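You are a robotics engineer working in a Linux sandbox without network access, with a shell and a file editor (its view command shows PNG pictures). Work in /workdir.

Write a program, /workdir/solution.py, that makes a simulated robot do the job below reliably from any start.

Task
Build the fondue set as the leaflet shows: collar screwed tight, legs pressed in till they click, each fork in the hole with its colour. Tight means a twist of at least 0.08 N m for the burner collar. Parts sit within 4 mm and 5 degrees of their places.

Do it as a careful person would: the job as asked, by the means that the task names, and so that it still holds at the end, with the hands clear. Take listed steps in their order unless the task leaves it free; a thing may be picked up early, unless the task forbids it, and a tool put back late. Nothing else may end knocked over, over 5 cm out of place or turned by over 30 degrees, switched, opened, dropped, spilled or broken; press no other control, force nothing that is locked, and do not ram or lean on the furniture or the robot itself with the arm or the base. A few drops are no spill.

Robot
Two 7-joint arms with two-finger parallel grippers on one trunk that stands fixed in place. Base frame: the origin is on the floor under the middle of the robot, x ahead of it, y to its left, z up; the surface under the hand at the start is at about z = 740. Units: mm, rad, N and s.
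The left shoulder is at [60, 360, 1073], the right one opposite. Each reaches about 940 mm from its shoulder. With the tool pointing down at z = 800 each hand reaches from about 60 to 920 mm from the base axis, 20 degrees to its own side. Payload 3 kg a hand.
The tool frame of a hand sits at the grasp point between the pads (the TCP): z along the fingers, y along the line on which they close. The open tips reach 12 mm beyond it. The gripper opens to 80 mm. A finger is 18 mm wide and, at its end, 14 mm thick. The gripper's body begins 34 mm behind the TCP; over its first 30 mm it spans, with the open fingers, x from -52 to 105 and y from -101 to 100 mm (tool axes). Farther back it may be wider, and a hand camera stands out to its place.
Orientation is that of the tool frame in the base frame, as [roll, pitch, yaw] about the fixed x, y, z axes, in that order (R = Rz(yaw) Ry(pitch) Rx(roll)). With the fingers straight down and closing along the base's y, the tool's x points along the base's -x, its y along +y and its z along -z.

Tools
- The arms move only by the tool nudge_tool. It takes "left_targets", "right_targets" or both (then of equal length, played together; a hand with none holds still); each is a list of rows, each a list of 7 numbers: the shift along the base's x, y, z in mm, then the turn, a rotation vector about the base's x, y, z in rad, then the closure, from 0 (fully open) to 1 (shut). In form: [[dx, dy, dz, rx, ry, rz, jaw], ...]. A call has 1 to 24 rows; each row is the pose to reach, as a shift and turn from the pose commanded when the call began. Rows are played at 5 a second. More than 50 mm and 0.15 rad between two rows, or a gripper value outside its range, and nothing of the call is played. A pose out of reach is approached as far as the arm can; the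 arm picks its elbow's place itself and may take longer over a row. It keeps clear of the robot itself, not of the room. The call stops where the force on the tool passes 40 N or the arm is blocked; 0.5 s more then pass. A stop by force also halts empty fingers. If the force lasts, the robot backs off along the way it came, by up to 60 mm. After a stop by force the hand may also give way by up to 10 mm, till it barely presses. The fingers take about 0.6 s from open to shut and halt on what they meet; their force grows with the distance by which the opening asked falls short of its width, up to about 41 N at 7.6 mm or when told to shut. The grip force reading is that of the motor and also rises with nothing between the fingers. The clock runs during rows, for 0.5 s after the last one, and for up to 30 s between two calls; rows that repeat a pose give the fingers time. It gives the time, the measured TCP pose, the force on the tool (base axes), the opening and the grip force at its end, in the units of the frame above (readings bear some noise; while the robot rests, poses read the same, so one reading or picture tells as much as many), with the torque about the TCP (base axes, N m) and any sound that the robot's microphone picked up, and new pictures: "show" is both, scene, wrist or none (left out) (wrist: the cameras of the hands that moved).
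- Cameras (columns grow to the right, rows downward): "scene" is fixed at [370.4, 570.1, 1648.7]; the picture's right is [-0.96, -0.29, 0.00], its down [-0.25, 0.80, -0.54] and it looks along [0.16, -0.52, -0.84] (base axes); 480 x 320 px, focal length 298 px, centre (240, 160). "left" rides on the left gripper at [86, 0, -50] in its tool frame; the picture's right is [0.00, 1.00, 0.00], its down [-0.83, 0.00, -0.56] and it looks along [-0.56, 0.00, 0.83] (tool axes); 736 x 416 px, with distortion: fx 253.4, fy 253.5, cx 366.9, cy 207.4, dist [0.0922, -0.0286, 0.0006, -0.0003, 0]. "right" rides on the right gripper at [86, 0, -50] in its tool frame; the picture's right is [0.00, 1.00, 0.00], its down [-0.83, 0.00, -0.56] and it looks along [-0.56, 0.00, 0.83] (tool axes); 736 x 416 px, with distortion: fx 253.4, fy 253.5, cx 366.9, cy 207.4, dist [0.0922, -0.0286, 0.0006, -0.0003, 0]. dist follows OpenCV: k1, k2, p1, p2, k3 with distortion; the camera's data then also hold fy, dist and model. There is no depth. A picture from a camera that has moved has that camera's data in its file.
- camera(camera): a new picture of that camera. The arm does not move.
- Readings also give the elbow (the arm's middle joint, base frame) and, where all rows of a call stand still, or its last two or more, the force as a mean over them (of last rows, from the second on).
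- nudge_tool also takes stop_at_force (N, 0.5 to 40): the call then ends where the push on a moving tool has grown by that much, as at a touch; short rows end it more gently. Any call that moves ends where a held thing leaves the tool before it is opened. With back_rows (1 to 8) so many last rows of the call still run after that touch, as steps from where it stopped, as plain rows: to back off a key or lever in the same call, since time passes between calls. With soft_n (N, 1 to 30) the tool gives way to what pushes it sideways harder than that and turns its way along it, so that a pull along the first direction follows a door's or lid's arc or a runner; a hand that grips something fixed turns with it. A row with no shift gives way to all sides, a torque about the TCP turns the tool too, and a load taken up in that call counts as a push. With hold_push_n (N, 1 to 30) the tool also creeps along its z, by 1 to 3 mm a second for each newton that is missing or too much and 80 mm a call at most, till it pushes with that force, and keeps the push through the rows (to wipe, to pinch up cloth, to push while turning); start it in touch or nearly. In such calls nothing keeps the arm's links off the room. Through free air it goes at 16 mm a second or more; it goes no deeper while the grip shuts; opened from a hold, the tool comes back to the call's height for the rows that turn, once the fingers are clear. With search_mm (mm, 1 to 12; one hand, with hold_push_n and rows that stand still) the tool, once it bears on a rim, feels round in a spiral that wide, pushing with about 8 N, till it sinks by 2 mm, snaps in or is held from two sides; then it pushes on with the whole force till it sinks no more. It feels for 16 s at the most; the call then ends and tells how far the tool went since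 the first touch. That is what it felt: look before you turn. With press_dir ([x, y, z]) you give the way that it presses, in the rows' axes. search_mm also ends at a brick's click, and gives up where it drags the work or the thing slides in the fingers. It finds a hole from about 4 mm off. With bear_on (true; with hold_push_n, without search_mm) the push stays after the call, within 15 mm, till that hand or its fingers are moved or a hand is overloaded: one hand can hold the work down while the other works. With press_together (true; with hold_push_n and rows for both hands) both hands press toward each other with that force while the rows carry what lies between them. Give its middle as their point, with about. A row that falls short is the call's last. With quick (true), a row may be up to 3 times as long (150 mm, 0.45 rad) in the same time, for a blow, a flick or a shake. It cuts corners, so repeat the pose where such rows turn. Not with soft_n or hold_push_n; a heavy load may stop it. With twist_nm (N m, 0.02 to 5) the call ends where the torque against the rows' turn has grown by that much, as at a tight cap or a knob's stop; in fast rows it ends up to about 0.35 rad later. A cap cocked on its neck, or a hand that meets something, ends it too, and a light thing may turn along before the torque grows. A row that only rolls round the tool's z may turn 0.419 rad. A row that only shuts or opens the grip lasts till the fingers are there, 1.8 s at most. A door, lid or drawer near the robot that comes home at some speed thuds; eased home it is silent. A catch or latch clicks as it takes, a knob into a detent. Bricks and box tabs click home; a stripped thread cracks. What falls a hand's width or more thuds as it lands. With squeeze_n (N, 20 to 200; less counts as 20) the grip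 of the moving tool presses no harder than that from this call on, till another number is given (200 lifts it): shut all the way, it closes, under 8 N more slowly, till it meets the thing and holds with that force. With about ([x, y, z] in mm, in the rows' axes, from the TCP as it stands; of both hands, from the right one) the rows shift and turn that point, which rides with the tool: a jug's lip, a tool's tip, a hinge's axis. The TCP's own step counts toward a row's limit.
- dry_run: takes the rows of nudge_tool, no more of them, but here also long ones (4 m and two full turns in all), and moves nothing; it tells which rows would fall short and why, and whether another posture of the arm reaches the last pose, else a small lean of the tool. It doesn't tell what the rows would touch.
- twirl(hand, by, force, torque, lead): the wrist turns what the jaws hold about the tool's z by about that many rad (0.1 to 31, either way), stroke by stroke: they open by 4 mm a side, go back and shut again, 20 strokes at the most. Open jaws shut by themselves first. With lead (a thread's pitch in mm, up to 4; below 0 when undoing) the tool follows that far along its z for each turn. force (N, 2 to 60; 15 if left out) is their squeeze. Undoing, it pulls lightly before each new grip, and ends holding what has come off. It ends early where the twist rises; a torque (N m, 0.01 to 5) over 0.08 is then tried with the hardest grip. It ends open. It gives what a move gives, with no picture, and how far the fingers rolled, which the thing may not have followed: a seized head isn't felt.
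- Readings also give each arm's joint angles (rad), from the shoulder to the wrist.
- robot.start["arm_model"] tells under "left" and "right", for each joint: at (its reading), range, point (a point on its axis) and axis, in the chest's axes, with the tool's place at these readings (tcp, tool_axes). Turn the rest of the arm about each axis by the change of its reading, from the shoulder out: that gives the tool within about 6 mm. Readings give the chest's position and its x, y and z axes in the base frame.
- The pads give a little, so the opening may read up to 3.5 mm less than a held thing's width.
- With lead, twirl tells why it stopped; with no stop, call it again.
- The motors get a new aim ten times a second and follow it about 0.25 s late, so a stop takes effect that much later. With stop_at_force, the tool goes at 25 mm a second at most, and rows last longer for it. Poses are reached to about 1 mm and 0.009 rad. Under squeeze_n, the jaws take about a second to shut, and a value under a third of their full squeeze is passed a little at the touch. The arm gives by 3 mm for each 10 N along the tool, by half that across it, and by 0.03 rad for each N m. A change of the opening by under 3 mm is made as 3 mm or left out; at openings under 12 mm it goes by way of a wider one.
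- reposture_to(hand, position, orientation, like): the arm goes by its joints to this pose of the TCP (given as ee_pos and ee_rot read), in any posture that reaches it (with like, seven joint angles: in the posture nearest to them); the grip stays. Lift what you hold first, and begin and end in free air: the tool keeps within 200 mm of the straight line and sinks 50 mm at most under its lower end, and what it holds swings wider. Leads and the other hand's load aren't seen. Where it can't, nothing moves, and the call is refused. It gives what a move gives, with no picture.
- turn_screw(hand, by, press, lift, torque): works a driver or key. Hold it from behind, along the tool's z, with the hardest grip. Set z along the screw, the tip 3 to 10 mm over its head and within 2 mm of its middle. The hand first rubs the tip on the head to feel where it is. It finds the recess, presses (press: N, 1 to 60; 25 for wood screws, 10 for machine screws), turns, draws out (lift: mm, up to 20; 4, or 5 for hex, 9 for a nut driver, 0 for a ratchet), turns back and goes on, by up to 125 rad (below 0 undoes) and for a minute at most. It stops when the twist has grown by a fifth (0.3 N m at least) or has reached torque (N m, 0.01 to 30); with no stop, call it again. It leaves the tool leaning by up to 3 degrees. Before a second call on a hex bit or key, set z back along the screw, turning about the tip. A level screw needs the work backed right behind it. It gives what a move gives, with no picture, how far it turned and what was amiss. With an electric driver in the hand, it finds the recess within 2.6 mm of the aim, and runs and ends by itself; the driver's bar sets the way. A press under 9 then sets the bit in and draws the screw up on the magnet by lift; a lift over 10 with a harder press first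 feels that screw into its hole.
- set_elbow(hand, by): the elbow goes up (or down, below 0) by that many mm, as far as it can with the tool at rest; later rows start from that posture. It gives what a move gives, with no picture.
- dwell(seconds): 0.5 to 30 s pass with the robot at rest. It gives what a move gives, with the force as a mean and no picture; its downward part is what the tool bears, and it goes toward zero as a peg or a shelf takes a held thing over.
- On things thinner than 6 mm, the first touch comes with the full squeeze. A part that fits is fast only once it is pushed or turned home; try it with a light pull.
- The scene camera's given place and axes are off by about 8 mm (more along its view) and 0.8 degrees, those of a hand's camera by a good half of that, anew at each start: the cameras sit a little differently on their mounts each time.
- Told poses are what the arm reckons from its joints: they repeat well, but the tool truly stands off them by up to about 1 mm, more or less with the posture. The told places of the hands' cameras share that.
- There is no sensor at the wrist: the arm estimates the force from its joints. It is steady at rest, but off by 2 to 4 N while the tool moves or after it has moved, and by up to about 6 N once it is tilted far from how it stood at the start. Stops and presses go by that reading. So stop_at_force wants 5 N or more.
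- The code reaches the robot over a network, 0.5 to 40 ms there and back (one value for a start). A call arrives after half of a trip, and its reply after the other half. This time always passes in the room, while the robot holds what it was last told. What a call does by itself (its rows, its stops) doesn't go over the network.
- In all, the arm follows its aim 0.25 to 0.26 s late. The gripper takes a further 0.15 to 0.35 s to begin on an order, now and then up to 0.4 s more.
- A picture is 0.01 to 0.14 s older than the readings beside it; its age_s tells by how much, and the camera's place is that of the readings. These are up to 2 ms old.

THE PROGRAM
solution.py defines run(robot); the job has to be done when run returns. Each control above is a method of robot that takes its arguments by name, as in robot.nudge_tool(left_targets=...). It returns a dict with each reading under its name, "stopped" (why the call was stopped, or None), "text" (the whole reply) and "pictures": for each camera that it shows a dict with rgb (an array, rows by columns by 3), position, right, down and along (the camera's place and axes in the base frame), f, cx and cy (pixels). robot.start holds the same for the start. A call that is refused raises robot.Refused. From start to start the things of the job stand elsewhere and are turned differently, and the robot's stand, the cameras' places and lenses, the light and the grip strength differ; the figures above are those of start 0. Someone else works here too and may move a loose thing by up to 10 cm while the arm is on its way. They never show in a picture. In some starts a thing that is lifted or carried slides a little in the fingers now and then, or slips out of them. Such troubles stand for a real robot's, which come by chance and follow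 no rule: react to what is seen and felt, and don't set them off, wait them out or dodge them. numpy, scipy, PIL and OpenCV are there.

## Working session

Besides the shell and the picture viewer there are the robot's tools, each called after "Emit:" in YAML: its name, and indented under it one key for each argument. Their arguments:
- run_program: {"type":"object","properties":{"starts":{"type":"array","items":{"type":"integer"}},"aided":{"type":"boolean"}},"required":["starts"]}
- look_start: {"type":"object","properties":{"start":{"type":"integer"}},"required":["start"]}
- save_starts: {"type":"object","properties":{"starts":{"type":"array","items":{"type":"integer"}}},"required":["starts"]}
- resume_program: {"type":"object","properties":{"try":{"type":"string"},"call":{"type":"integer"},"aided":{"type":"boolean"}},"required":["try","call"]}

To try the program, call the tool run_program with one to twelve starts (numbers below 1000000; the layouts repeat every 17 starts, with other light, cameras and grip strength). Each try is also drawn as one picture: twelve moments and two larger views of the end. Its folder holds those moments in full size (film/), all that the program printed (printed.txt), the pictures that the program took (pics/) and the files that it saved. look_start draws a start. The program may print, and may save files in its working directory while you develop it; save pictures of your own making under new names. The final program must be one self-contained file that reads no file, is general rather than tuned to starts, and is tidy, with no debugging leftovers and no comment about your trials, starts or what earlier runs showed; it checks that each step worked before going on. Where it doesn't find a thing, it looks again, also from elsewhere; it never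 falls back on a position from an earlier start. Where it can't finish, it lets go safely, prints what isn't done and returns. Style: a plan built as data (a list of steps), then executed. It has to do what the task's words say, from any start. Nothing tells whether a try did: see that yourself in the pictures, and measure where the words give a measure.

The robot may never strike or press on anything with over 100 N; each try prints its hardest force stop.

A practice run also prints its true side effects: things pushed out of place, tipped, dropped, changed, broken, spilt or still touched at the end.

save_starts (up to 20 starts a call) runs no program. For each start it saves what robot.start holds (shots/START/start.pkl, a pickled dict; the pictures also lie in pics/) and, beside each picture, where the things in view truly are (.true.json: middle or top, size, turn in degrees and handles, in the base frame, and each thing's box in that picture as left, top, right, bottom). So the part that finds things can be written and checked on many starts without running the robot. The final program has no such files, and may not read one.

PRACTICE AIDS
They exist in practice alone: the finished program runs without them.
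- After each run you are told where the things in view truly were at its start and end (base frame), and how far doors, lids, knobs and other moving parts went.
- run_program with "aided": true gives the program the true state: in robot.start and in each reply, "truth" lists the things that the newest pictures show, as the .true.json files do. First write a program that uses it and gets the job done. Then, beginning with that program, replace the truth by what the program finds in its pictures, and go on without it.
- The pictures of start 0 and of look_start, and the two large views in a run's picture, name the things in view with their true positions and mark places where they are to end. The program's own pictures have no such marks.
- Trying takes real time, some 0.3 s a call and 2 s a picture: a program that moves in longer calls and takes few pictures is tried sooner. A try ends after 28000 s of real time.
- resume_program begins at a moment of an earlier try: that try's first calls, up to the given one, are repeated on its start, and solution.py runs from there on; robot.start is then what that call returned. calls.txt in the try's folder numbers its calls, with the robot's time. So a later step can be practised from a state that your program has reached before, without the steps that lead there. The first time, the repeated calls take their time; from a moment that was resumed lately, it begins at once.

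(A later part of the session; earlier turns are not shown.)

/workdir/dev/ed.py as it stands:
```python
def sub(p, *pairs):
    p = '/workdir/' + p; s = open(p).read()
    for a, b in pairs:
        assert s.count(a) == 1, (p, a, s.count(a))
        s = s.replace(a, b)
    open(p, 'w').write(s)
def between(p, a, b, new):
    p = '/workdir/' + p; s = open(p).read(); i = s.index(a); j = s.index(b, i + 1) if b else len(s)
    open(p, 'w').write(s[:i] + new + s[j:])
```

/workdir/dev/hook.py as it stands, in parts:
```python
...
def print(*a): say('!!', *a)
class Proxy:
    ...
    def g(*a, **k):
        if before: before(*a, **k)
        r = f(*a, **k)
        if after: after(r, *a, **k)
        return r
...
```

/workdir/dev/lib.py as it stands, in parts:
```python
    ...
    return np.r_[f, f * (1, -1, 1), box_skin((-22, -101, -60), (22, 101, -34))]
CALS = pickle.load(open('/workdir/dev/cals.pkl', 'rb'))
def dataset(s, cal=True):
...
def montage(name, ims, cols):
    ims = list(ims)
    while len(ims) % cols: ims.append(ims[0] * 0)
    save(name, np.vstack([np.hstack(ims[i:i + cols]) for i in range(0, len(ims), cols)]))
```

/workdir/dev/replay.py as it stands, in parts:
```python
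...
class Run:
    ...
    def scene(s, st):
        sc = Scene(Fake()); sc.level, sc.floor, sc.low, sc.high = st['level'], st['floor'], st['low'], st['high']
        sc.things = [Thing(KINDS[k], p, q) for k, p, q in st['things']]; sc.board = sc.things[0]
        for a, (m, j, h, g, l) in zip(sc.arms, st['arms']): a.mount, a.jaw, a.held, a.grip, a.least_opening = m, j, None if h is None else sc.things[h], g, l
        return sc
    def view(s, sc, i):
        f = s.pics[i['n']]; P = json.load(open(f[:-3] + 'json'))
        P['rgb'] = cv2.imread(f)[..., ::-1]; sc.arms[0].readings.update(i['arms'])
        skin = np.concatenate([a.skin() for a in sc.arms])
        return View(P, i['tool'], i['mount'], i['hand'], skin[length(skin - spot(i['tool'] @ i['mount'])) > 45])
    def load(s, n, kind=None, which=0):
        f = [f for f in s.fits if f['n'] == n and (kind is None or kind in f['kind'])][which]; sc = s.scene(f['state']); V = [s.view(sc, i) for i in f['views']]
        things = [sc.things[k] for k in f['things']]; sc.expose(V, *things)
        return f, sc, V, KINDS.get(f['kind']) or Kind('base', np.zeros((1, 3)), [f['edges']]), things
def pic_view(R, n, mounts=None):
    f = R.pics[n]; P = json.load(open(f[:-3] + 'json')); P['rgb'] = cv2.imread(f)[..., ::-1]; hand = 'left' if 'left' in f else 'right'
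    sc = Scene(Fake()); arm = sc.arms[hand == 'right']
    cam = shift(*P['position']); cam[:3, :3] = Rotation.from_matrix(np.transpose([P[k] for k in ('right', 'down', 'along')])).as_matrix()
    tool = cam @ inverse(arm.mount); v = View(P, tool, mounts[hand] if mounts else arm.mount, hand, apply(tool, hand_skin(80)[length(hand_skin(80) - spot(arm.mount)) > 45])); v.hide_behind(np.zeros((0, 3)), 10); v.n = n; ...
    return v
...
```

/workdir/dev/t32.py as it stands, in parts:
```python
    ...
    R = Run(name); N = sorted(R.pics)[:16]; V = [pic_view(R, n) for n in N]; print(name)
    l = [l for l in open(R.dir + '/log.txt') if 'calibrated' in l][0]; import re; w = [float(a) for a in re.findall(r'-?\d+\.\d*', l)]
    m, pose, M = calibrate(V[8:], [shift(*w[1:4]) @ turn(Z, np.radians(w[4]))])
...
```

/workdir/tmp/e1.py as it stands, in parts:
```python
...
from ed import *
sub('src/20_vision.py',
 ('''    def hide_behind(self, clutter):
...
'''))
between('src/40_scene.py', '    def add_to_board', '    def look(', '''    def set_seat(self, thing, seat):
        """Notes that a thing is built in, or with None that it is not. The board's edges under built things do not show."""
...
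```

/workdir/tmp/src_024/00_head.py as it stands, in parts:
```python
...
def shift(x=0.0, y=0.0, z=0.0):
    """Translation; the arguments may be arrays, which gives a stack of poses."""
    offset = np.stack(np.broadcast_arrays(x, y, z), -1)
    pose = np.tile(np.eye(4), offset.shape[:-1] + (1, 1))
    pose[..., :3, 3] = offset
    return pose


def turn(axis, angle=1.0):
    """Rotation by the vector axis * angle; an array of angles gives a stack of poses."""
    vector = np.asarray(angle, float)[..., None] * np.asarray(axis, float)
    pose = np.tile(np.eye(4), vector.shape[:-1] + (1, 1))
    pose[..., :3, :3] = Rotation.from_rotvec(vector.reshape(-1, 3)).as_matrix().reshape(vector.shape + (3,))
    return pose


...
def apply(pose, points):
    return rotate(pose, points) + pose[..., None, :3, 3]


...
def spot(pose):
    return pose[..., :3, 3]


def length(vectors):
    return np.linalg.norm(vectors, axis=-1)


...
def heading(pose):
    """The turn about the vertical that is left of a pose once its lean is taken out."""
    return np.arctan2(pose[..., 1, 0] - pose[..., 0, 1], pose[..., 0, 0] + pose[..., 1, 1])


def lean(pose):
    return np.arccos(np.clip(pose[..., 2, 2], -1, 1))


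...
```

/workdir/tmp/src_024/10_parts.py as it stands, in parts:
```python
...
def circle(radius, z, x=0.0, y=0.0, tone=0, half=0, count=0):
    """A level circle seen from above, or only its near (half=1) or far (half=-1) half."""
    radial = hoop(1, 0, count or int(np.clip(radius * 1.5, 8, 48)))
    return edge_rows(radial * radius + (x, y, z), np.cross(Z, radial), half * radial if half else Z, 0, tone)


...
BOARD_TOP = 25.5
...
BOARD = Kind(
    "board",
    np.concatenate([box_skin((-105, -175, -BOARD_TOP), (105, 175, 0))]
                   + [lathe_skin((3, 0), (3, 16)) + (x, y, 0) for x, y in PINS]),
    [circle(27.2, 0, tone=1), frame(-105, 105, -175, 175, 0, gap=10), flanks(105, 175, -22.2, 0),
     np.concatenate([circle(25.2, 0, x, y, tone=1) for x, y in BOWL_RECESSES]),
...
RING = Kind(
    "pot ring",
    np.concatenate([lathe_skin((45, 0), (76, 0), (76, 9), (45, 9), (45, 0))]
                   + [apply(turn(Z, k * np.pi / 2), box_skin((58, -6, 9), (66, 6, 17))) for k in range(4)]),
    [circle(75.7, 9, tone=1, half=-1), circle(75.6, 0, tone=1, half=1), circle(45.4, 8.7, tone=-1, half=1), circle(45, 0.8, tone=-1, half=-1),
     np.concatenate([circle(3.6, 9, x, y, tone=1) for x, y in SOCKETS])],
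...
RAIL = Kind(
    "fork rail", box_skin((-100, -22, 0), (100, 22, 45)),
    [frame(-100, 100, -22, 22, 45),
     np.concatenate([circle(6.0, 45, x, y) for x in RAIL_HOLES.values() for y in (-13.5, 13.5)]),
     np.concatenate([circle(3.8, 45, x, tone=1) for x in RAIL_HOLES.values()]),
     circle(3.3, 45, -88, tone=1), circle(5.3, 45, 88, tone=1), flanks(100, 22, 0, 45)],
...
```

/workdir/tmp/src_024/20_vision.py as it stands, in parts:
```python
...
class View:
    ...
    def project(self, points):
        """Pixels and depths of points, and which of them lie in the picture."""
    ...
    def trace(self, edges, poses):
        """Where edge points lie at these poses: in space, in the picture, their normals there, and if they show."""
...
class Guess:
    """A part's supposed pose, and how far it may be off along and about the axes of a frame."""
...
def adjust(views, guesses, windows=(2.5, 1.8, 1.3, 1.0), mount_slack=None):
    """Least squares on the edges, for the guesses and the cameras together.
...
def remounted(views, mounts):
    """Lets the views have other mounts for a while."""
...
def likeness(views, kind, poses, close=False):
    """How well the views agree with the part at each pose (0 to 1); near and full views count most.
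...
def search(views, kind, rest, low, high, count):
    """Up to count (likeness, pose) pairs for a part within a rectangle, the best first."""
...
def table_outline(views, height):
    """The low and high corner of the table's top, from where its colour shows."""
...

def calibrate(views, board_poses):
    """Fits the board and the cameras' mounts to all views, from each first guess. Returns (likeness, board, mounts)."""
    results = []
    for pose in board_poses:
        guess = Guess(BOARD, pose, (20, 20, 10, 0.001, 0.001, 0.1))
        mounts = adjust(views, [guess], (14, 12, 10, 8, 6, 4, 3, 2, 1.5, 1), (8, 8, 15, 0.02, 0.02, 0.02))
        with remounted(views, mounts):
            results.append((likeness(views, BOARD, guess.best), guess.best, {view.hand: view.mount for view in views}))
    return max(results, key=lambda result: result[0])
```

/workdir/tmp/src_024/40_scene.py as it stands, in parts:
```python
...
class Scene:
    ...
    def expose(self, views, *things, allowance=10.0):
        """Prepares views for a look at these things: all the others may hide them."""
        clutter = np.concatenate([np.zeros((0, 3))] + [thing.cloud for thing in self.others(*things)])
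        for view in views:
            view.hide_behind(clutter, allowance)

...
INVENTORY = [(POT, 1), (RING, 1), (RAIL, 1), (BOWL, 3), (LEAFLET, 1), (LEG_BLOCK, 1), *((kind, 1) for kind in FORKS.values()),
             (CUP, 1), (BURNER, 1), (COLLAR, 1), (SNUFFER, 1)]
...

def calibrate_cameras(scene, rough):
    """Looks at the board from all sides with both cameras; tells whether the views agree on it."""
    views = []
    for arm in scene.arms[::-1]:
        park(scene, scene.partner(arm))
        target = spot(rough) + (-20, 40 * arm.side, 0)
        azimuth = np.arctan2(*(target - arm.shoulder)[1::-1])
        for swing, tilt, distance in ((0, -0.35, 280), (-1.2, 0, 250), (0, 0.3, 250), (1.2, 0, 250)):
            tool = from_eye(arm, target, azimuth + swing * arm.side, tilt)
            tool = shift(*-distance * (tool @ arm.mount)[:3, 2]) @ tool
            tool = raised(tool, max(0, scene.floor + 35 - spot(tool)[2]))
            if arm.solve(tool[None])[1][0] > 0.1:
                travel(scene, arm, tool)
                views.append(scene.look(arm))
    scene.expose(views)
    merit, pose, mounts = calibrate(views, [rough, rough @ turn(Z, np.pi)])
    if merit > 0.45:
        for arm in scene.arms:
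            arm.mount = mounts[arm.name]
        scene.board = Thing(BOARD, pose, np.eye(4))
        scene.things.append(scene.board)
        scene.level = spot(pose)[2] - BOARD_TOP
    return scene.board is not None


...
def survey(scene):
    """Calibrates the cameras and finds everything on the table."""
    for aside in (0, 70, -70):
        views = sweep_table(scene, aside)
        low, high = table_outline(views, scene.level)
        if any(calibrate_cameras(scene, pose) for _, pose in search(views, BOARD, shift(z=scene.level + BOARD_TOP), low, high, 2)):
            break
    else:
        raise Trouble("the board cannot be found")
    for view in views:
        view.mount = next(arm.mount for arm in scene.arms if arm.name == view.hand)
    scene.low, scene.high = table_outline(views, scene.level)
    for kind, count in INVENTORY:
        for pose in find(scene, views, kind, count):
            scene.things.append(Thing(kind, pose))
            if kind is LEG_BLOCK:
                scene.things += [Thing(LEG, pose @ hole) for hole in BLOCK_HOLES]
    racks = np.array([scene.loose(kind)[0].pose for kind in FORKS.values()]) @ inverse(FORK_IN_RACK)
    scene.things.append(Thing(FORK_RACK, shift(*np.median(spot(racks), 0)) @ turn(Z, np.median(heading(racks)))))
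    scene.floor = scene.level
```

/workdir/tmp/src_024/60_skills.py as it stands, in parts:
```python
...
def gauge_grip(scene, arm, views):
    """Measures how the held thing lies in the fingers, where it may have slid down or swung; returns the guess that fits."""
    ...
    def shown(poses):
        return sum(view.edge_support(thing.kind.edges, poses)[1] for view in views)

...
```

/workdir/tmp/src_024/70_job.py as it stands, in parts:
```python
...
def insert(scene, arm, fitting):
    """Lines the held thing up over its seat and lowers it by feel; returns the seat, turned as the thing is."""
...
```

View /workdir/tmp/a.png

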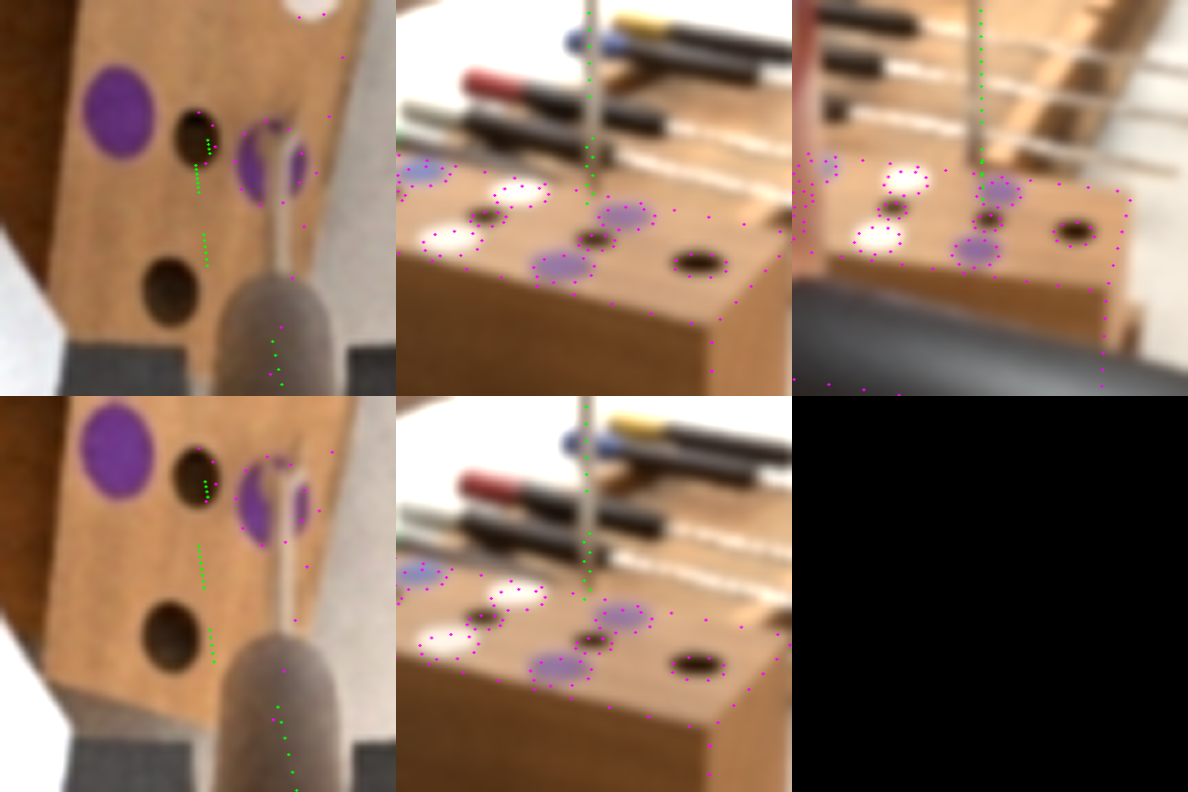

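```bash
cd /workdir; cat > tmp/e3.py <<'EOF'
import sys; sys.path.insert(0, '/workdir/dev')
from ed import *
between('src/20_vision.py', 'def calibrate(', None, '''def calibrate(close, far, board_poses):
    """Fits the board and the cameras' mounts to the close views, from each first guess, and then to the far views too.

    Returns (likeness, board, mounts).
    """
    def fitted(views, pose, windows):
        guess = Guess(BOARD, pose, (20, 20, 10, 0.001, 0.001, 0.1))
        mounts = adjust(views, [guess], windows, (8, 8, 15, 0.02, 0.02, 0.02))
        with remounted(views, mounts):
            return likeness(views, BOARD, guess.best), guess.best, {view.hand: view.mount for view in views}

    _, pose, mounts = max((fitted(close, pose, (14, 12, 10, 8, 6, 4, 3, 2)) for pose in board_poses), key=lambda result: result[0])
    with remounted(close + far, [mounts[view.hand] for view in close + far]):
        return fitted(close + far, pose, (8, 6, 5, 4, 3, 2, 1.5, 1))
''')
sub('src/40_scene.py', ('def calibrate_cameras(scene, rough):', 'def calibrate_cameras(scene, rough, far):'),
 ('calibrate(views, [rough,', 'calibrate(views, far, [rough,'),
 ('calibrate_cameras(scene, pose) for', 'calibrate_cameras(scene, pose, views) for'))
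EOF
python3 tmp/e3.py; cd dev; cat > t34.py <<'EOF'
from replay import *
import re
for name in sys.argv[1:]:
    R = Run(name); N = sorted(R.pics)[:16]; V = [pic_view(R, n) for n in N]
    l = [l for l in open(R.dir + '/log.txt') if 'calibrated' in l][0]; w = [float(a) for a in re.findall(r'-?\d+\.\d*', l)]
    rough = shift(w[1] + 6, w[2] - 5, 765.5) @ turn(Z, np.radians(w[4] + 1))
    m, pose, M = calibrate(V[8:], V[:8], [rough, rough @ turn(Z, np.pi)])
    for v in V: v.mount = M[v.hand]
    T = {k: v[0][1] for k, v in R.log['truth'].items()}
    lo, hi = table_outline(V[:8], spot(pose)[2] - BOARD_TOP); out = f'{name[4:]} {m:.2f} yaw {w[4]:.1f}>{np.degrees(heading(pose)):.1f} ({T["fondue board"]["yaw"] + 90:.0f}) z {spot(pose)[2]:.1f}'
    for kind, count in INVENTORY:
        F = search(V[:8], kind, shift(z=spot(pose)[2] - BOARD_TOP) @ kind.rests[0], lo + (5, 30), hi - 30, count + 1); F += [(0, None)] * 4
        out += f' {kind.name.replace("burner ", "").replace("pickle ", "p")[:3]}{100 * F[count - 1][0]:.0f}/{100 * F[count][0]:.0f}'
        if kind in (RING, RAIL) and kind.name in T: out += f'[{length(spot(F[0][1])[:2] - T[kind.name]["centre"][:2]):.1f}]'
    print(out, flush=True)
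EOF
export OMP_NUM_THREADS=1; (python3 t34.py 024_start21 024_start13 024_start14 024_start15 024_start16 024_start27 023_start1 023_start2 023_start3 > ../tmp/f1.txt 2>&1 & python3 t34.py 023_start{4,5,6,7,8,9,10,11,12} > ../tmp/f2.txt 2>&1; wait); cat ../tmp/f1.txt ../tmp/f2.txt
```

```text
start21 0.67 yaw 1.0>-0.2 (0) z 766.9 che83/32 pot66/9[0.4] for65/17[0.6] pbo72/30 lea69/20 leg58/42 red52/22 yel62/19 gre51/22 blu61/24 whi58/29 pur56/24 fue78/13 bow69/39 col57/25 snu66/35
start13 0.69 yaw 2.9>2.9 (3) z 766.1 che81/55 pot71/11[0.7] for60/16[0.8] pbo71/33 lea65/53 leg48/35 red63/30 yel68/29 gre59/25 blu61/30 whi62/39 pur62/29 fue83/17 bow71/37 col58/27 snu73/31
start14 0.64 yaw -2.4>-2.4 (-2) z 766.4 che73/38 pot61/9[0.2] for76/17[0.0] pbo70/30 lea71/41 leg61/42 red55/30 yel62/28 gre55/29 blu57/27 whi57/32 pur54/27 fue80/10 bow72/42 col68/26 snu73/38
start15 0.70 yaw 1.3>1.1 (1) z 766.3 che83/46 pot69/9[0.9] for68/18[0.5] pbo71/26 lea71/12 leg50/35 red58/28 yel66/28 gre56/30 blu61/28 whi59/44 pur55/26 fue82/11 bow58/42 col58/29 snu72/31
start16 0.67 yaw -0.2>0.1 (0) z 765.6 che72/39 pot72/9[1.0] for62/15[0.9] pbo72/33 lea66/46 leg57/39 red55/25 yel61/24 gre53/24 blu55/23 whi54/32 pur55/22 fue80/10 bow68/42 col64/26 snu73/31
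start27 0.67 yaw 2.0>2.4 (2) z 766.3 che82/39 pot67/12[1.4] for71/14[0.2] pbo72/38 lea73/16 leg57/37 red59/29 yel65/29 gre57/26 blu60/33 whi58/41 pur58/29 fue86/20 bow73/44 col72/32 snu66/35
start1 0.63 yaw -0.2>-0.2 (0) z 766.8 che80/49 pot71/10[0.5] for16/12[27.4] pbo74/40 lea76/18 leg65/42 red61/29 yel70/30 gre56/28 blu63/31 whi60/42 pur59/29 fue86/15 bow66/39 col75/31 snu70/34
start2 0.68 yaw -0.4>-0.2 (0) z 766.2 che70/41 pot70/10[0.7] for57/14[0.6] pbo65/33 lea66/13 leg48/30 red46/17 yel66/32 gre47/32 blu57/28 whi46/38 pur49/24 fue79/11 bow71/43 col59/26 snu63/31
start3 0.65 yaw -0.2>0.1 (0) z 766.0 che78/47 pot57/11[2.1] for57/12[2.5] pbo70/25 lea59/48 leg42/38 red53/25 yel55/24 gre50/24 blu55/27 whi52/36 pur53/26 fue75/11 bow61/38 col59/27 snu67/31
start4 0.65 yaw -0.4>-0.3 (0) z 765.7 che81/33 pot66/11[0.9] for63/16[0.2] pbo69/30 lea64/54 leg57/41 red49/22 yel62/23 gre47/21 blu56/23 whi56/38 pur52/24 fue75/9 bow69/43 col55/28 snu64/35
start5 0.58 yaw -1.5>-1.6 (-2) z 766.3 che63/41 pot67/9[0.7] for59/16[0.5] pbo67/26 lea70/52 leg49/33 red53/22 yel63/23 gre49/30 blu59/26 whi50/34 pur52/23 fue83/10 bow68/43 col60/27 snu65/29
start6 0.61 yaw 3.4>3.5 (3) z 766.9 che81/51 pot68/10[1.3] for59/15[1.1] pbo68/27 lea66/27 leg50/34 red57/27 yel63/25 gre52/25 blu58/24 whi55/37 pur57/24 fue79/13 bow57/43 col60/25 snu68/32
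start7 0.69 yaw -1.7>-1.6 (-2) z 766.4 che69/37 pot67/11[1.0] for71/15[0.8] pbo69/37 lea70/57 leg45/32 red56/26 yel64/31 gre52/30 blu59/27 whi54/38 pur55/26 fue77/11 bow68/44 col62/28 snu67/30
start8 0.61 yaw 0.3>0.0 (0) z 765.1 che82/50 pot49/10[1.5] for62/12[0.8] pbo69/26 lea57/49 leg50/32 red58/27 yel68/28 gre59/29 blu59/29 whi58/37 pur58/27 fue76/15 bow70/44 col59/29 snu67/34
start9 0.59 yaw 0.1>0.1 (0) z 765.8 che73/45 pot69/10[1.7] for72/17[1.1] pbo67/33 lea69/13 leg56/32 red42/25 yel66/28 gre52/22 blu57/28 whi53/38 pur55/27 fue82/12 bow59/49 col73/30 snu44/35
start10 0.66 yaw 2.8>2.3 (2) z 766.3 che81/38 pot65/11[0.8] for70/14[1.3] pbo71/36 lea73/48 leg57/30 red57/29 yel65/13 gre52/32 blu60/30 whi58/40 pur53/29 fue86/19 bow73/42 col72/26 snu67/36
start11 0.64 yaw 0.2>-0.2 (0) z 766.1 che81/37 pot69/11[0.7] for65/9[0.6] pbo67/32 lea67/56 leg47/32 red55/25 yel60/26 gre47/22 blu55/24 whi54/32 pur49/24 fue72/10 bow69/43 col56/27 snu60/32
start12 0.65 yaw -1.0>-1.4 (-1) z 766.2 che76/34 pot65/10[1.0] for66/15[0.9] pbo70/33 lea65/50 leg53/32 red61/34 yel68/36 gre59/30 blu60/31 whi59/36 pur60/28 fue85/13 bow69/45 col65/27 snu62/30
```

```bash
cd /workdir; cat > tmp/e4.py <<'EOF'
import sys; sys.path.insert(0, '/workdir/dev')
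from ed import *
between('src/60_skills.py', 'def gauge_grip(', '    def shown(', '''def gauge_grip(scene, arm, views):
    """Measures how the held thing lies in the fingers, where it may have slid down or swung; returns the guess that fits."""
    thing, tool, alone = arm.held, arm.pose, len(views) == 1
    if arm.opening < 8:
        slack = 2, 0.7, 2, 0.05, 0.04, 0.07
    elif thing.kind.awkward:
        slack = 1.5, 0.7, 1.5, 0.03, 0.025, 0.03
    else:
        slack = 1.5, 0.5, 1.5, 0.012, 0.025, 0.012
    kept = Guess(thing.kind, thing.pose, np.multiply(slack, (0.3, 1, 0.3, 0.7, 0.3, 0.7) if alone and arm.opening > 8 else 1), frame=tool)
    if alone and thing.kind.awkward:
        return kept
    scene.expose(views, thing)

''')
EOF
python3 tmp/e4.py; cd dev; cat > t35.py <<'EOF'
from replay import *
import lib
for name in sys.argv[1:]:
    R = Run(name); seen = set(); out = []
    for f in R.fits:
        if 'fork' in f['kind'] and 'rail' not in f['kind'] and len(f['views']) > 1 and f['views'][0]['hand'] != f['views'][1]['hand'] and f['n'] not in seen and any(a[2] is not None for a in f['state']['arms']):
            seen.add(f['n'])
            if len(seen) > 16: break
            f, sc, V, kind, th = R.load(f['n'], f['kind'], 0); arm = [a for a in sc.arms if a.held][0]; old = [g for g in R.fits if g['n'] == f['n'] and g['kind'] == f['kind']]
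            for v in V[1:]: v.slack = 3 * v.slack
            sc.arms[0].readings.update(f['views'][0]['arms']); g = gauge_grip(sc, arm, V)
            T = [t for n, t in R.log['truth'].get(kind.name.replace('fork', 'dipping fork'), []) if abs(n - f['n']) < 6]
            e = lambda P: length((apply(P, [(0, 0, 107.5)])[0] - T[-1]['centre'])[:2]) if T else -1
            out.append(f"{kind.name[:2]}{f['n']} {100 * old[0]['m']:.0f}>{100 * (g.merit or 0):.0f} e{e(old[0]['best']):.1f}>{e(g.best):.1f} d{length((spot(g.best) - spot(old[0]['best']))[:2]):.1f}")
    print(name, ' | '.join(out), flush=True)
EOF
export OMP_NUM_THREADS=1; (python3 t35.py 024_start27 024_start13 023_start1 023_start7 > ../tmp/f1.txt 2>&1 & python3 t35.py 024_start16 023_start{2,5,12} > ../tmp/f2.txt 2>&1; wait); cat ../tmp/f1.txt ../tmp/f2.txt
```

```text
024_start27 pu531 46>40 e7.2>8.1 d1.7 | pu534 46>47 e4.9>5.0 d0.2 | pu537 45>45 e3.4>5.2 d3.8 | pu563 48>49 e6.9>9.6 d5.8 | pu568 42>42 e6.6>6.5 d0.0 | pu615 45>49 e11.5>12.3 d2.1 | pu621 39>48 e6.9>0.8 d12.5 | pu670 34>52 e8.1>2.8 d16.4 | pu673 37>49 e7.2>1.1 d16.4 | pu676 41>50 e10.3>3.7 d14.4 | pu679 40>51 e7.1>1.2 d17.2 | pu703 38>50 e10.8>2.8 d17.0 | pu709 40>47 e7.4>0.3 d14.8 | pu757 38>39 e10.0>10.1 d0.2 | pu763 35>51 e7.3>0.7 d13.8 | pu841 45>45 e3.6>3.7 d0.0
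024_start13 pu583 61>61 e1.4>1.4 d0.0 | pu586 64>64 e1.7>1.6 d0.0 | wh643 61>63 e2.8>2.8 d0.2 | wh646 62>62 e3.6>3.6 d0.0 | bl703 56>56 e2.6>2.6 d0.1 | bl706 55>54 e1.7>1.8 d0.1 | gr746 51>51 e0.6>0.6 d0.1 | gr749 49>49 e3.2>3.3 d0.2 | gr752 53>49 e1.8>1.7 d3.5 | ye789 50>47 e1.5>1.8 d1.1 | ye792 47>46 e1.9>2.0 d0.1 | re826 46>52 e1.3>1.7 d1.0 | re829 47>40 e1.6>1.3 d0.7
023_start1 pu483 63>63 e1.5>1.5 d0.1 | pu486 57>57 e0.3>0.3 d0.1 | wh534 55>55 e1.8>1.8 d0.0 | bl593 68>68 e2.5>2.5 d0.2 | gr654 52>52 e4.2>4.3 d0.1 | gr657 50>50 e3.9>4.0 d0.1 | gr660 53>53 e0.8>4.5 d9.1 | ye720 52>52 e2.0>2.5 d1.5 | ye723 56>55 e1.0>1.3 d0.6 | re767 49>46 e2.7>2.8 d0.3
023_start7 pu445 52>52 e1.0>1.0 d0.0 | wh479 46>47 e0.5>2.4 d5.5 | bl513 41>41 e7.8>7.8 d0.0 | bl516 45>43 e0.7>0.8 d0.7 | bl519 45>45 e1.0>1.0 d0.1 | gr554 35>36 e4.5>4.0 d1.4 | gr557 52>51 e4.5>4.9 d0.8 | gr560 45>40 e2.2>3.1 d3.0 | ye599 26>36 e2.2>7.4 d11.1 | re632 51>42 e2.5>1.8 d3.8
024_start16 pu515 57>57 e0.6>0.5 d0.1 | pu518 57>56 e2.7>2.2 d1.2 | wh577 51>51 e0.7>0.7 d0.0 | wh580 52>52 e0.7>0.7 d0.0 | bl623 54>54 e0.4>0.4 d0.1 | bl626 53>53 e0.3>0.2 d0.1 | gr668 59>59 e2.8>2.8 d11.5 | gr671 62>62 e4.0>4.0 d0.1 | ye719 44>44 e1.0>1.0 d0.1 | ye722 48>48 e0.8>0.9 d0.1 | re760 48>48 e2.1>2.1 d0.1 | re763 50>50 e0.7>0.7 d0.0
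023_start2 pu495 48>48 e0.9>1.0 d0.0 | wh542 45>45 e8.4>8.5 d0.0 | wh545 42>43 e6.8>6.9 d0.3 | wh548 48>48 e7.3>7.4 d0.3 | wh598 44>46 e5.7>3.0 d5.4 | wh649 50>52 e0.8>0.4 d0.6 | wh655 51>51 e3.4>3.5 d0.4 | wh662 43>43 e1.3>1.2 d0.1 | bl708 51>51 e10.0>10.2 d0.6 | bl711 45>49 e3.5>5.4 d4.0 | bl714 49>47 e1.8>2.3 d1.3 | gr784 37>37 e8.2>8.2 d0.0 | gr787 35>43 e0.2>4.4 d9.3 | gr790 41>29 e5.7>0.4 d11.3 | ye833 43>44 e7.2>7.1 d0.4 | ye836 40>55 e0.3>4.4 d9.1
023_start5 pu474 43>50 e5.4>6.1 d2.5 | pu477 47>50 e0.6>1.3 d1.6 | wh513 43>58 e2.9>6.2 d7.0 | bl568 53>49 e3.1>5.7 d5.3 | bl571 53>52 e1.9>1.8 d0.2 | bl574 53>54 e1.4>1.4 d0.2 | gr610 32>32 e2.3>2.3 d0.0 | ye645 47>45 e4.4>6.3 d3.7 | ye648 44>45 e4.6>4.9 d0.9 | ye651 44>42 e2.9>2.9 d0.3 | ye702 57>58 e5.7>5.7 d0.3 | ye708 56>55 e2.3>2.1 d0.4 | ye759 56>54 e5.6>5.7 d0.2 | ye766 50>50 e2.6>2.5 d0.4 | ye773 50>49 e0.7>0.6 d0.1 | re804 44>54 e1.2>3.0 d4.3
023_start12 pu448 46>46 e2.0>2.1 d0.1 | pu451 46>46 e1.1>1.1 d0.1 | wh506 23>22 e18.7>16.5 d5.0 | wh509 29>24 e15.5>19.0 d8.6 | wh512 21>20 e19.0>16.8 d4.6 | wh561 20>26 e22.4>20.0 d4.4 | wh566 22>20 e25.6>21.9 d7.7 | wh571 23>21 e32.0>27.8 d9.6 | wh620 14>18 e30.5>29.7 d2.7 | wh626 18>18 e32.8>30.9 d4.3 | wh631 20>20 e46.4>41.8 d9.8 | bl683 50>55 e3.5>3.6 d1.2 | bl686 51>52 e1.1>1.1 d0.4 | bl689 52>52 e2.4>2.7 d0.6 | gr769 46>44 e3.5>3.1 d1.4 | gr772 38>44 e1.3>1.3 d0.9
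```

```bash
cd /workdir/dev; cat > t36.py <<'EOF'
# collect fork line-up cases with truth
from replay import *
C = []
for name in ['024_start27', '024_start13', '024_start16', '023_start1', '023_start7', '023_start2', '023_start5']:
    R = Run(name); seen = set(); k = 0
    for f in R.fits:
        if 'fork' in f['kind'] and 'rail' not in f['kind'] and len(f['views']) > 1 and f['views'][0]['hand'] != f['views'][1]['hand'] and f['n'] not in seen and any(a[2] is not None for a in f['state']['arms']):
            seen.add(f['n']); T = [t for n, t in R.log['truth'].get(f['kind'].replace('fork', 'dipping fork'), []) if f['views'][0]['n'] - 1 <= n <= f['n']]
            if T: C.append((name, f['n'], f['kind'], T[-1])); k += 1
    print(name, len(seen), k)
pickle.dump(C, open('../tmp/forkcases.pkl', 'wb')); print(C[0])
EOF
python3 t36.py; cat > t37.py <<'EOF'
from replay import *
import lib
C = pickle.load(open('../tmp/forkcases.pkl', 'rb')); RR = {}
def case(c):
    name, n, kn, T = c; R = RR.setdefault(name, None) or Run(name); RR[name] = R
    f, sc, V, kind, th = R.load(n, kn, 0); arm = [a for a in sc.arms if a.held][0]
    for v in V[1:]: v.slack = 3 * v.slack
    sc.arms[0].readings.update(f['views'][0]['arms']); return f, sc, V, arm
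def err(P, T): return (apply(P, [(0, 0, 107.5)])[0] - T['centre'])
if __name__ == '__main__':
    for c in C[int(sys.argv[1])::2]:
        f, sc, V, arm = case(c); P0 = arm.held.pose; t0 = time.time(); g = gauge_grip(sc, arm, V)
        print(f"{c[0][4:]:8}{c[1]:5} {c[2][:2]} x{len(V)} h{spot(arm.grip)[2]:.0f} m{100 * (g.merit or 0):.0f} e0 {length(err(P0, c[3])[:2]):.1f} e", err(g.best, c[3]).round(1), f"tilt {np.degrees(lean(g.best)):.1f}/{c[3]['tilt']:.0f} {time.time() - t0:.1f}s", flush=True)
EOF
export OMP_NUM_THREADS=1; (python3 t37.py 0 > ../tmp/f1.txt 2>&1 & python3 t37.py 1 > ../tmp/f2.txt 2>&1; wait); cat ../tmp/f1.txt ../tmp/f2.txt | sort -k1,1 -k2,2n | sed -E 's/ +/ /g'
```

```text
024_start27 30 30
024_start13 13 13
024_start16 12 12
023_start1 10 10
023_start7 10 10
023_start2 17 17
023_start5 16 16
('024_start27', 531, 'purple fork', {'name': 'purple dipping fork', 'centre': [617.0, 191.0, 961.0], 'size': [13.0, 13.0, 215.0], 'yaw': 130.0, 'tilt': 1, 'foot_top_z': [853.0, 1069.0]})
start1 483 pu x2 h203 m63 e0 2.7 e [-0.5 -1. 4.1] tilt 1.1/1 1.7s
start1 486 pu x2 h203 m57 e0 0.6 e [-0.8 -0.1 4.7] tilt 0.3/0 1.9s
start1 534 wh x2 h206 m55 e0 0.6 e [-0.5 0.7 2.1] tilt 0.5/0 1.8s
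start1 593 bl x2 h201 m68 e0 0.2 e [ 0.5 -0. 1.6] tilt 0.1/0 1.7s
start1 654 gr x2 h204 m52 e0 0.6 e [-0.1 -0.2 0.5] tilt 0.7/1 1.6s
start1 657 gr x2 h204 m50 e0 0.8 e [ 0.7 -0.6 -0.3] tilt 0.9/0 1.6s
start1 660 gr x2 h205 m53 e0 0.9 e [ 0.3 -5.5 -0.2] tilt 2.3/1 2.0s
start1 720 ye x2 h154 m52 e0 2.2 e [ 0.9 -1.3 0.9] tilt 1.0/2 1.3s
start1 723 ye x2 h153 m55 e0 1.8 e [ 1. -1.8 0.9] tilt 0.3/1 1.5s
start1 767 re x2 h153 m46 e0 0.5 e [-0.5 -1.3 0.7] tilt 0.4/0 1.5s
start13 583 pu x2 h201 m61 e0 2.0 e [-0.5 1.3 0.3] tilt 0.3/0 1.4s
start13 586 pu x2 h201 m64 e0 1.8 e [-0.4 1.6 0.9] tilt 0.4/0 1.6s
start13 643 wh x2 h199 m63 e0 2.0 e [-1.6 0.8 0.2] tilt 0.6/0 1.6s
start13 646 wh x2 h199 m62 e0 2.1 e [-1.6 1.5 0.4] tilt 0.5/0 1.8s
start13 703 bl x2 h199 m56 e0 0.8 e [0.2 0.4 1.5] tilt 0.6/0 2.0s
start13 706 bl x2 h199 m54 e0 1.3 e [-0.9 1.6 0.7] tilt 0.3/0 1.9s
start13 746 gr x2 h204 m51 e0 1.1 e [-0.6 -1.2 -0.5] tilt 0.3/0 1.7s
start13 749 gr x2 h204 m49 e0 1.9 e [ 0.2 1.1 -0.1] tilt 1.2/1 1.7s
start13 752 gr x2 h204 m49 e0 0.7 e [-0.7 -0.8 0. ] tilt 1.0/1 1.7s
start13 789 ye x2 h136 m47 e0 0.8 e [-0.4 1.7 0.4] tilt 0.8/0 1.7s
start13 792 ye x2 h137 m46 e0 1.3 e [-0.3 1.5 -0.1] tilt 0.5/0 1.8s
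start13 826 re x2 h138 m52 e0 1.0 e [-0.6 0.6 -0.9] tilt 0.9/0 1.8s
start13 829 re x2 h137 m40 e0 1.0 e [0.1 0.3 0.3] tilt 0.4/0 1.7s
start16 515 pu x2 h199 m57 e0 0.9 e [-0.6 0.3 0. ] tilt 0.1/0 1.9s
start16 518 pu x2 h200 m56 e0 0.7 e [ 0.3 0.9 -0.2] tilt 0.4/0 1.4s
start16 577 wh x2 h201 m51 e0 0.2 e [ 0.4 0.2 -0. ] tilt 0.2/0 1.4s
start16 580 wh x2 h201 m52 e0 0.5 e [ 0.2 -0.3 -0.2] tilt 0.4/0 1.6s
start16 623 bl x2 h201 m54 e0 0.7 e [ 0.3 -0.2 2. ] tilt 0.5/0 1.7s
start16 626 bl x2 h202 m53 e0 0.3 e [ 0.1 -0.2 0.2] tilt 0.2/0 1.9s
start16 668 gr x2 h205 m59 e0 0.5 e [ 2.4 -2.5 2.7] tilt 2.2/1 1.9s
start16 671 gr x2 h206 m62 e0 1.9 e [-1.4 1.1 0.2] tilt 0.5/1 1.7s
start16 719 ye x2 h152 m44 e0 0.4 e [-0. 0.1 0.2] tilt 0.4/0 1.6s
start16 722 ye x2 h153 m48 e0 1.1 e [-0.5 0.3 0.2] tilt 1.2/1 1.7s
start16 760 re x2 h153 m48 e0 0.5 e [-0.5 1.1 0.4] tilt 0.8/0 1.7s
start16 763 re x2 h153 m50 e0 0.7 e [-0.4 0.6 0.8] tilt 0.2/1 1.9s
start2 495 pu x2 h153 m48 e0 1.1 e [-0.1 1.3 1. ] tilt 0.4/0 1.3s
start2 542 wh x2 h206 m45 e0 8.0 e [-0.9 0.5 2.3] tilt 3.6/4 1.2s
start2 545 wh x2 h206 m43 e0 1.3 e [-1.1 2.9 2. ] tilt 1.3/1 1.3s
start2 548 wh x2 h207 m48 e0 3.3 e [-0.9 4.8 1.3] tilt 1.0/1 1.2s
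start2 598 wh x3 h208 m46 e0 4.7 e [-0.3 2. -0.3] tilt 1.5/3 1.8s
start2 649 wh x3 h209 m52 e0 5.1 e [-0.4 2. -0. ] tilt 1.8/3 1.7s
start2 655 wh x3 h208 m51 e0 1.6 e [-0. -0.3 -0.2] tilt 1.4/2 2.1s
start2 662 wh x3 h209 m43 e0 1.0 e [ 0.2 -0.7 0.8] tilt 0.5/0 2.3s
start2 708 bl x2 h205 m51 e0 2.5 e [-3.8 5. 3.5] tilt 2.3/1 1.6s
start2 711 bl x2 h207 m49 e0 5.5 e [-5.2 7. 2.2] tilt 2.1/3 1.5s
start2 714 bl x2 h207 m47 e0 7.0 e [-1.9 1.7 1.9] tilt 2.3/3 1.8s
start2 784 gr x2 h205 m37 e0 7.0 e [-1.1 1.2 1.2] tilt 3.2/4 1.4s
start2 787 gr x2 h205 m43 e0 1.6 e [-1.9 4. 1.1] tilt 1.3/1 1.4s
start2 790 gr x2 h205 m29 e0 0.5 e [ 2.3 -2.7 0.6] tilt 1.7/1 1.3s
start2 833 ye x2 h206 m44 e0 7.8 e [-1.4 0.5 1.5] tilt 3.5/4 1.6s
start2 836 ye x2 h207 m55 e0 0.5 e [1.9 4. 0.4] tilt 2.1/0 1.6s
start2 870 re x2 h152 m47 e0 1.0 e [-0.1 1.3 0.5] tilt 0.1/1 1.4s
start27 531 pu x2 h199 m40 e0 0.8 e [ 2. -1.4 1.7] tilt 1.6/1 1.2s
start27 534 pu x2 h200 m47 e0 2.8 e [ 2.8 -3.1 1.1] tilt 1.5/1 1.4s
start27 537 pu x2 h199 m45 e0 3.8 e [ 2.5 -4.5 1.5] tilt 1.1/2 1.4s
start27 563 pu x3 h199 m49 e0 5.3 e [ 4.1 -7.1 1.2] tilt 2.3/2 2.3s
start27 568 pu x3 h199 m42 e0 6.2 e [ 2.7 -5.3 1.8] tilt 0.2/2 2.0s
start27 615 pu x3 h201 m49 e0 9.1 e [ 5.4 -7.8 0.2] tilt 2.8/4 1.8s
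start27 621 pu x3 h199 m48 e0 9.3 e [ 1.1 -1.8 1.3] tilt 3.2/3 2.2s
start27 670 pu x2 h200 m52 e0 9.8 e [ 0.5 -0.2 -0.2] tilt 4.8/4 1.3s
start27 673 pu x2 h199 m49 e0 8.3 e [-0. 0.3 1.3] tilt 4.4/4 1.4s
start27 676 pu x2 h199 m50 e0 7.8 e [ 1.2 -0.8 1.3] tilt 3.6/4 1.4s
start27 679 pu x2 h200 m51 e0 8.0 e [0. 0.7 0.6] tilt 4.4/4 1.5s
start27 703 pu x3 h200 m50 e0 8.8 e [0.6 0.3 0.4] tilt 4.7/4 2.6s
start27 709 pu x3 h199 m47 e0 7.8 e [ 1.2 -0.2 0. ] tilt 3.9/4 2.6s
start27 757 pu x3 h199 m39 e0 10.1 e [ 4.5 -7.7 0.1] tilt 1.7/5 2.4s
start27 763 pu x3 h200 m51 e0 8.6 e [ 1. -0.7 -0.3] tilt 3.8/4 2.5s
start27 841 pu x2 h200 m45 e0 0.2 e [0.1 0. 1.3] tilt 0.4/1 1.5s
start27 844 pu x2 h200 m50 e0 0.9 e [-1.7 2.7 1.7] tilt 2.3/0 1.2s
start27 905 wh x2 h200 m43 e0 0.9 e [ 1. -0.4 0.3] tilt 0.6/1 1.3s
start27 908 wh x2 h199 m45 e0 1.5 e [-0.4 1.9 0.7] tilt 1.5/0 1.3s
start27 911 wh x2 h199 m50 e0 1.9 e [-2. 3.5 0.7] tilt 1.1/2 1.3s
start27 934 wh x3 h200 m50 e0 3.3 e [ 0.1 1.8 -0.5] tilt 1.0/2 2.2s
start27 939 wh x3 h200 m47 e0 1.6 e [-0.8 3.7 -0.3] tilt 1.3/1 2.0s
start27 1011 bl x2 h200 m44 e0 1.3 e [-0.8 -0.3 2.1] tilt 0.5/1 1.7s
start27 1014 bl x2 h201 m53 e0 0.3 e [-1.5 3.3 0.4] tilt 2.2/0 1.8s
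start27 1064 gr x2 h205 m42 e0 0.2 e [-1.9 1. 0.5] tilt 1.3/1 1.7s
start27 1067 gr x2 h205 m49 e0 1.3 e [-2. 1.7 0.3] tilt 1.1/2 1.7s
start27 1120 ye x2 h152 m47 e0 0.5 e [0.7 0.2 0.5] tilt 1.0/1 1.8s
start27 1123 ye x2 h152 m41 e0 0.2 e [0. 0. 0.8] tilt 0.5/1 1.8s
start27 1189 re x2 h137 m43 e0 1.6 e [ 1. 0. -0.3] tilt 0.9/0 1.8s
start27 1192 re x2 h137 m42 e0 0.8 e [0.6 0.2 0. ] tilt 0.2/1 1.8s
start5 474 pu x2 h153 m50 e0 7.2 e [-0.3 2. 0.4] tilt 3.4/3 1.5s
start5 477 pu x2 h153 m50 e0 1.3 e [-0.2 1. 0.6] tilt 0.7/0 1.5s
start5 513 wh x2 h206 m58 e0 0.5 e [-1.6 3.7 1.7] tilt 2.0/0 1.4s
start5 568 bl x2 h205 m49 e0 1.7 e [-2.2 2.5 1.7] tilt 2.2/1 1.4s
start5 571 bl x2 h206 m52 e0 1.5 e [-1.5 0.1 -0.1] tilt 0.7/0 1.3s
start5 574 bl x2 h206 m54 e0 1.4 e [-0.4 -0.3 0.1] tilt 0.9/1 1.2s
start5 610 gr x2 h205 m32 e0 0.8 e [-0.4 0.6 1.5] tilt 0.2/0 1.2s
start5 645 ye x2 h205 m45 e0 1.6 e [0.1 1.5 2.7] tilt 1.7/1 1.3s
start5 648 ye x2 h205 m45 e0 0.4 e [0.7 2.1 2.4] tilt 1.6/0 1.1s
start5 651 ye x2 h205 m42 e0 1.6 e [-0.2 1.7 2.2] tilt 0.7/1 1.8s
start5 702 ye x3 h206 m58 e0 4.0 e [1.8 3.6 1.2] tilt 1.1/3 2.4s
start5 708 ye x3 h206 m55 e0 3.9 e [0.8 3.1 0.9] tilt 0.2/2 2.4s
start5 759 ye x3 h206 m54 e0 4.7 e [1.7 4.7 0.8] tilt 1.2/3 2.4s
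start5 766 ye x3 h206 m50 e0 4.3 e [-0. 0.5 0.5] tilt 1.8/2 2.1s
start5 773 ye x3 h206 m49 e0 0.3 e [-0.5 -0.4 0.6] tilt 0.6/1 2.4s
start5 804 re x2 h152 m54 e0 1.1 e [-0.4 1.5 0.7] tilt 1.5/0 1.5s
start7 445 pu x2 h152 m52 e0 0.1 e [0.1 0. 1.3] tilt 0.3/1 1.6s
start7 479 wh x2 h204 m47 e0 0.2 e [-0.3 2.4 1.1] tilt 1.3/1 1.5s
start7 513 bl x2 h205 m41 e0 7.7 e [-1.7 2.6 2.4] tilt 3.5/4 1.6s
start7 516 bl x2 h206 m43 e0 2.2 e [-0.3 0.6 1.9] tilt 0.9/1 1.5s
start7 519 bl x2 h207 m45 e0 0.4 e [-0.6 0.1 0.6] tilt 0.9/1 1.5s
start7 554 gr x2 h203 m36 e0 13.5 e [-5.3 -3.5 2.2] tilt 3.1/7 1.5s
start7 557 gr x2 h206 m51 e0 5.8 e [-4.9 -0.5 0.1] tilt 1.8/3 1.3s
start7 560 gr x2 h207 m40 e0 4.3 e [ 0. -0.6 0.2] tilt 2.8/3 1.4s
start7 599 ye x2 h204 m36 e0 1.7 e [1.1 4.2 4.1] tilt 2.9/0 1.1s
start7 632 re x2 h152 m42 e0 0.1 e [0.2 0.2 0.6] tilt 0.4/0 1.2s
```

```bash
cd /workdir/dev; cat > t38.py <<'EOF'
from t37 import *
ims = []
for a in sys.argv[1:]:
    c = [c for c in C if f'{c[0][9:]}:{c[1]}' == a][0]; f, sc, V, arm = case(c); g = gauge_grip(sc, arm, V); v = V[0]; v.veil = g.veils[v]
    _, u, _, seen = v.trace(g.kind.edges, g.best); cen = v.project(apply(g.best, [(0, 0, 140)]))[0][0]; k = 3; lo = (cen - (55, 100)).astype(int)
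    im = np.clip(cv2.resize(v.image[lo[1]:lo[1] + 170, lo[0]:lo[0] + 110], None, fx=k, fy=k, interpolation=cv2.INTER_CUBIC) * 1.3, 0, 255).astype(np.uint8)
    for q, s in zip((u - lo + .5) * k - .5, seen): cv2.circle(im, tuple(int(x) for x in q * 16), 14, (0, 255, 0) if s else (255, 0, 0), -1, cv2.LINE_AA, 4)
    ims.append(im[::-1, ::-1])
montage('a', ims, 4)
EOF
python3 t38.py 1:660 5:513 2:836 27:563 27:1014 7:599 16:668 13:583
```

```text
Traceback (most recent call last):
  File "/workdir/dev/t38.py", line 9, in <module>
    montage('a', ims, 4)
    ~~~~~~~^^^^^^^^^^^^^
  File "/workdir/dev/lib.py", line 47, in montage
    save(name, np.vstack([np.hstack(ims[i:i + cols]) for i in range(0, len(ims), cols)]))
                          ~~~~~~~~~^^^^^^^^^^^^^^^^^
ValueError: all the input array dimensions except for the concatenation axis must match exactly, but along dimension 0, the array at index 0 has size 495 and the array at index 1 has size 483
```

View /workdir/tmp/a.png

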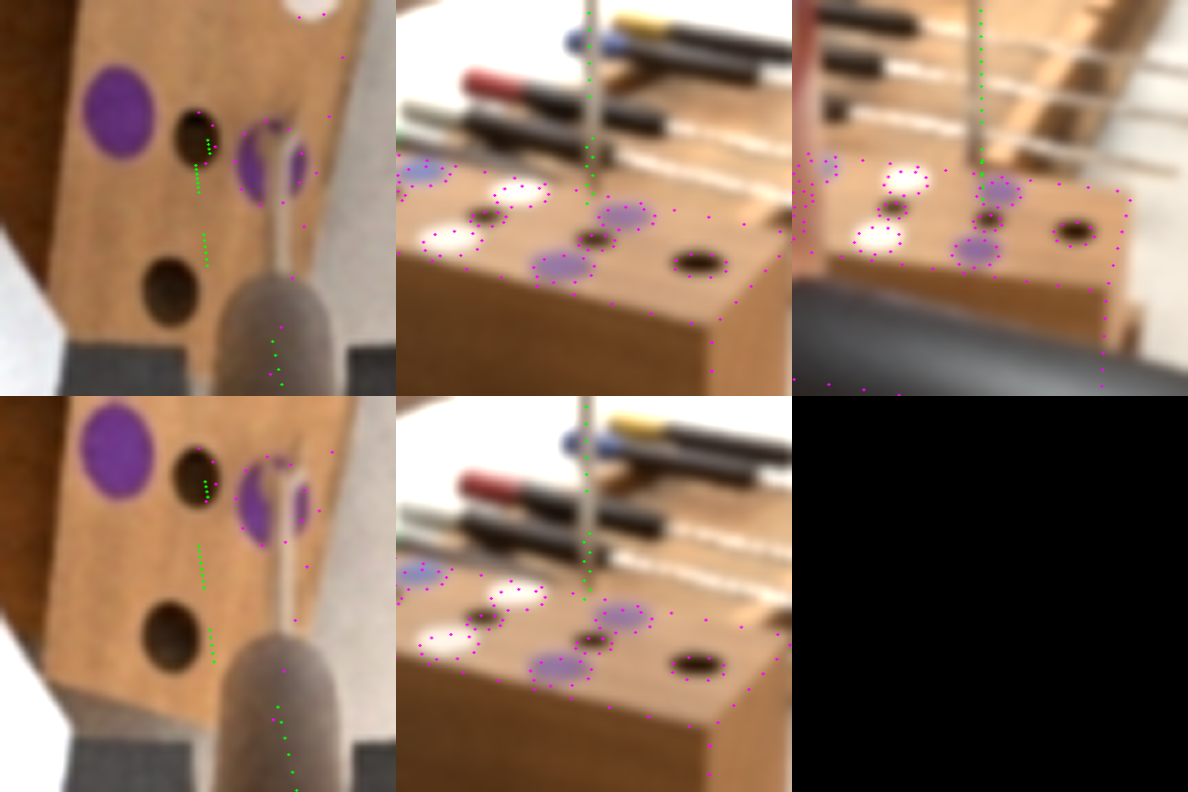

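```bash
cd /workdir/dev; sed -i 's/lo = (cen - (55, 100)).astype(int)/lo = np.clip(cen - (55, 100), 0, v.size - (110, 170)).astype(int)/' t38.py; python3 t38.py 1:660 5:513 2:836 27:563 27:1014 7:599 16:668 13:583
```

```text
(no output)
```

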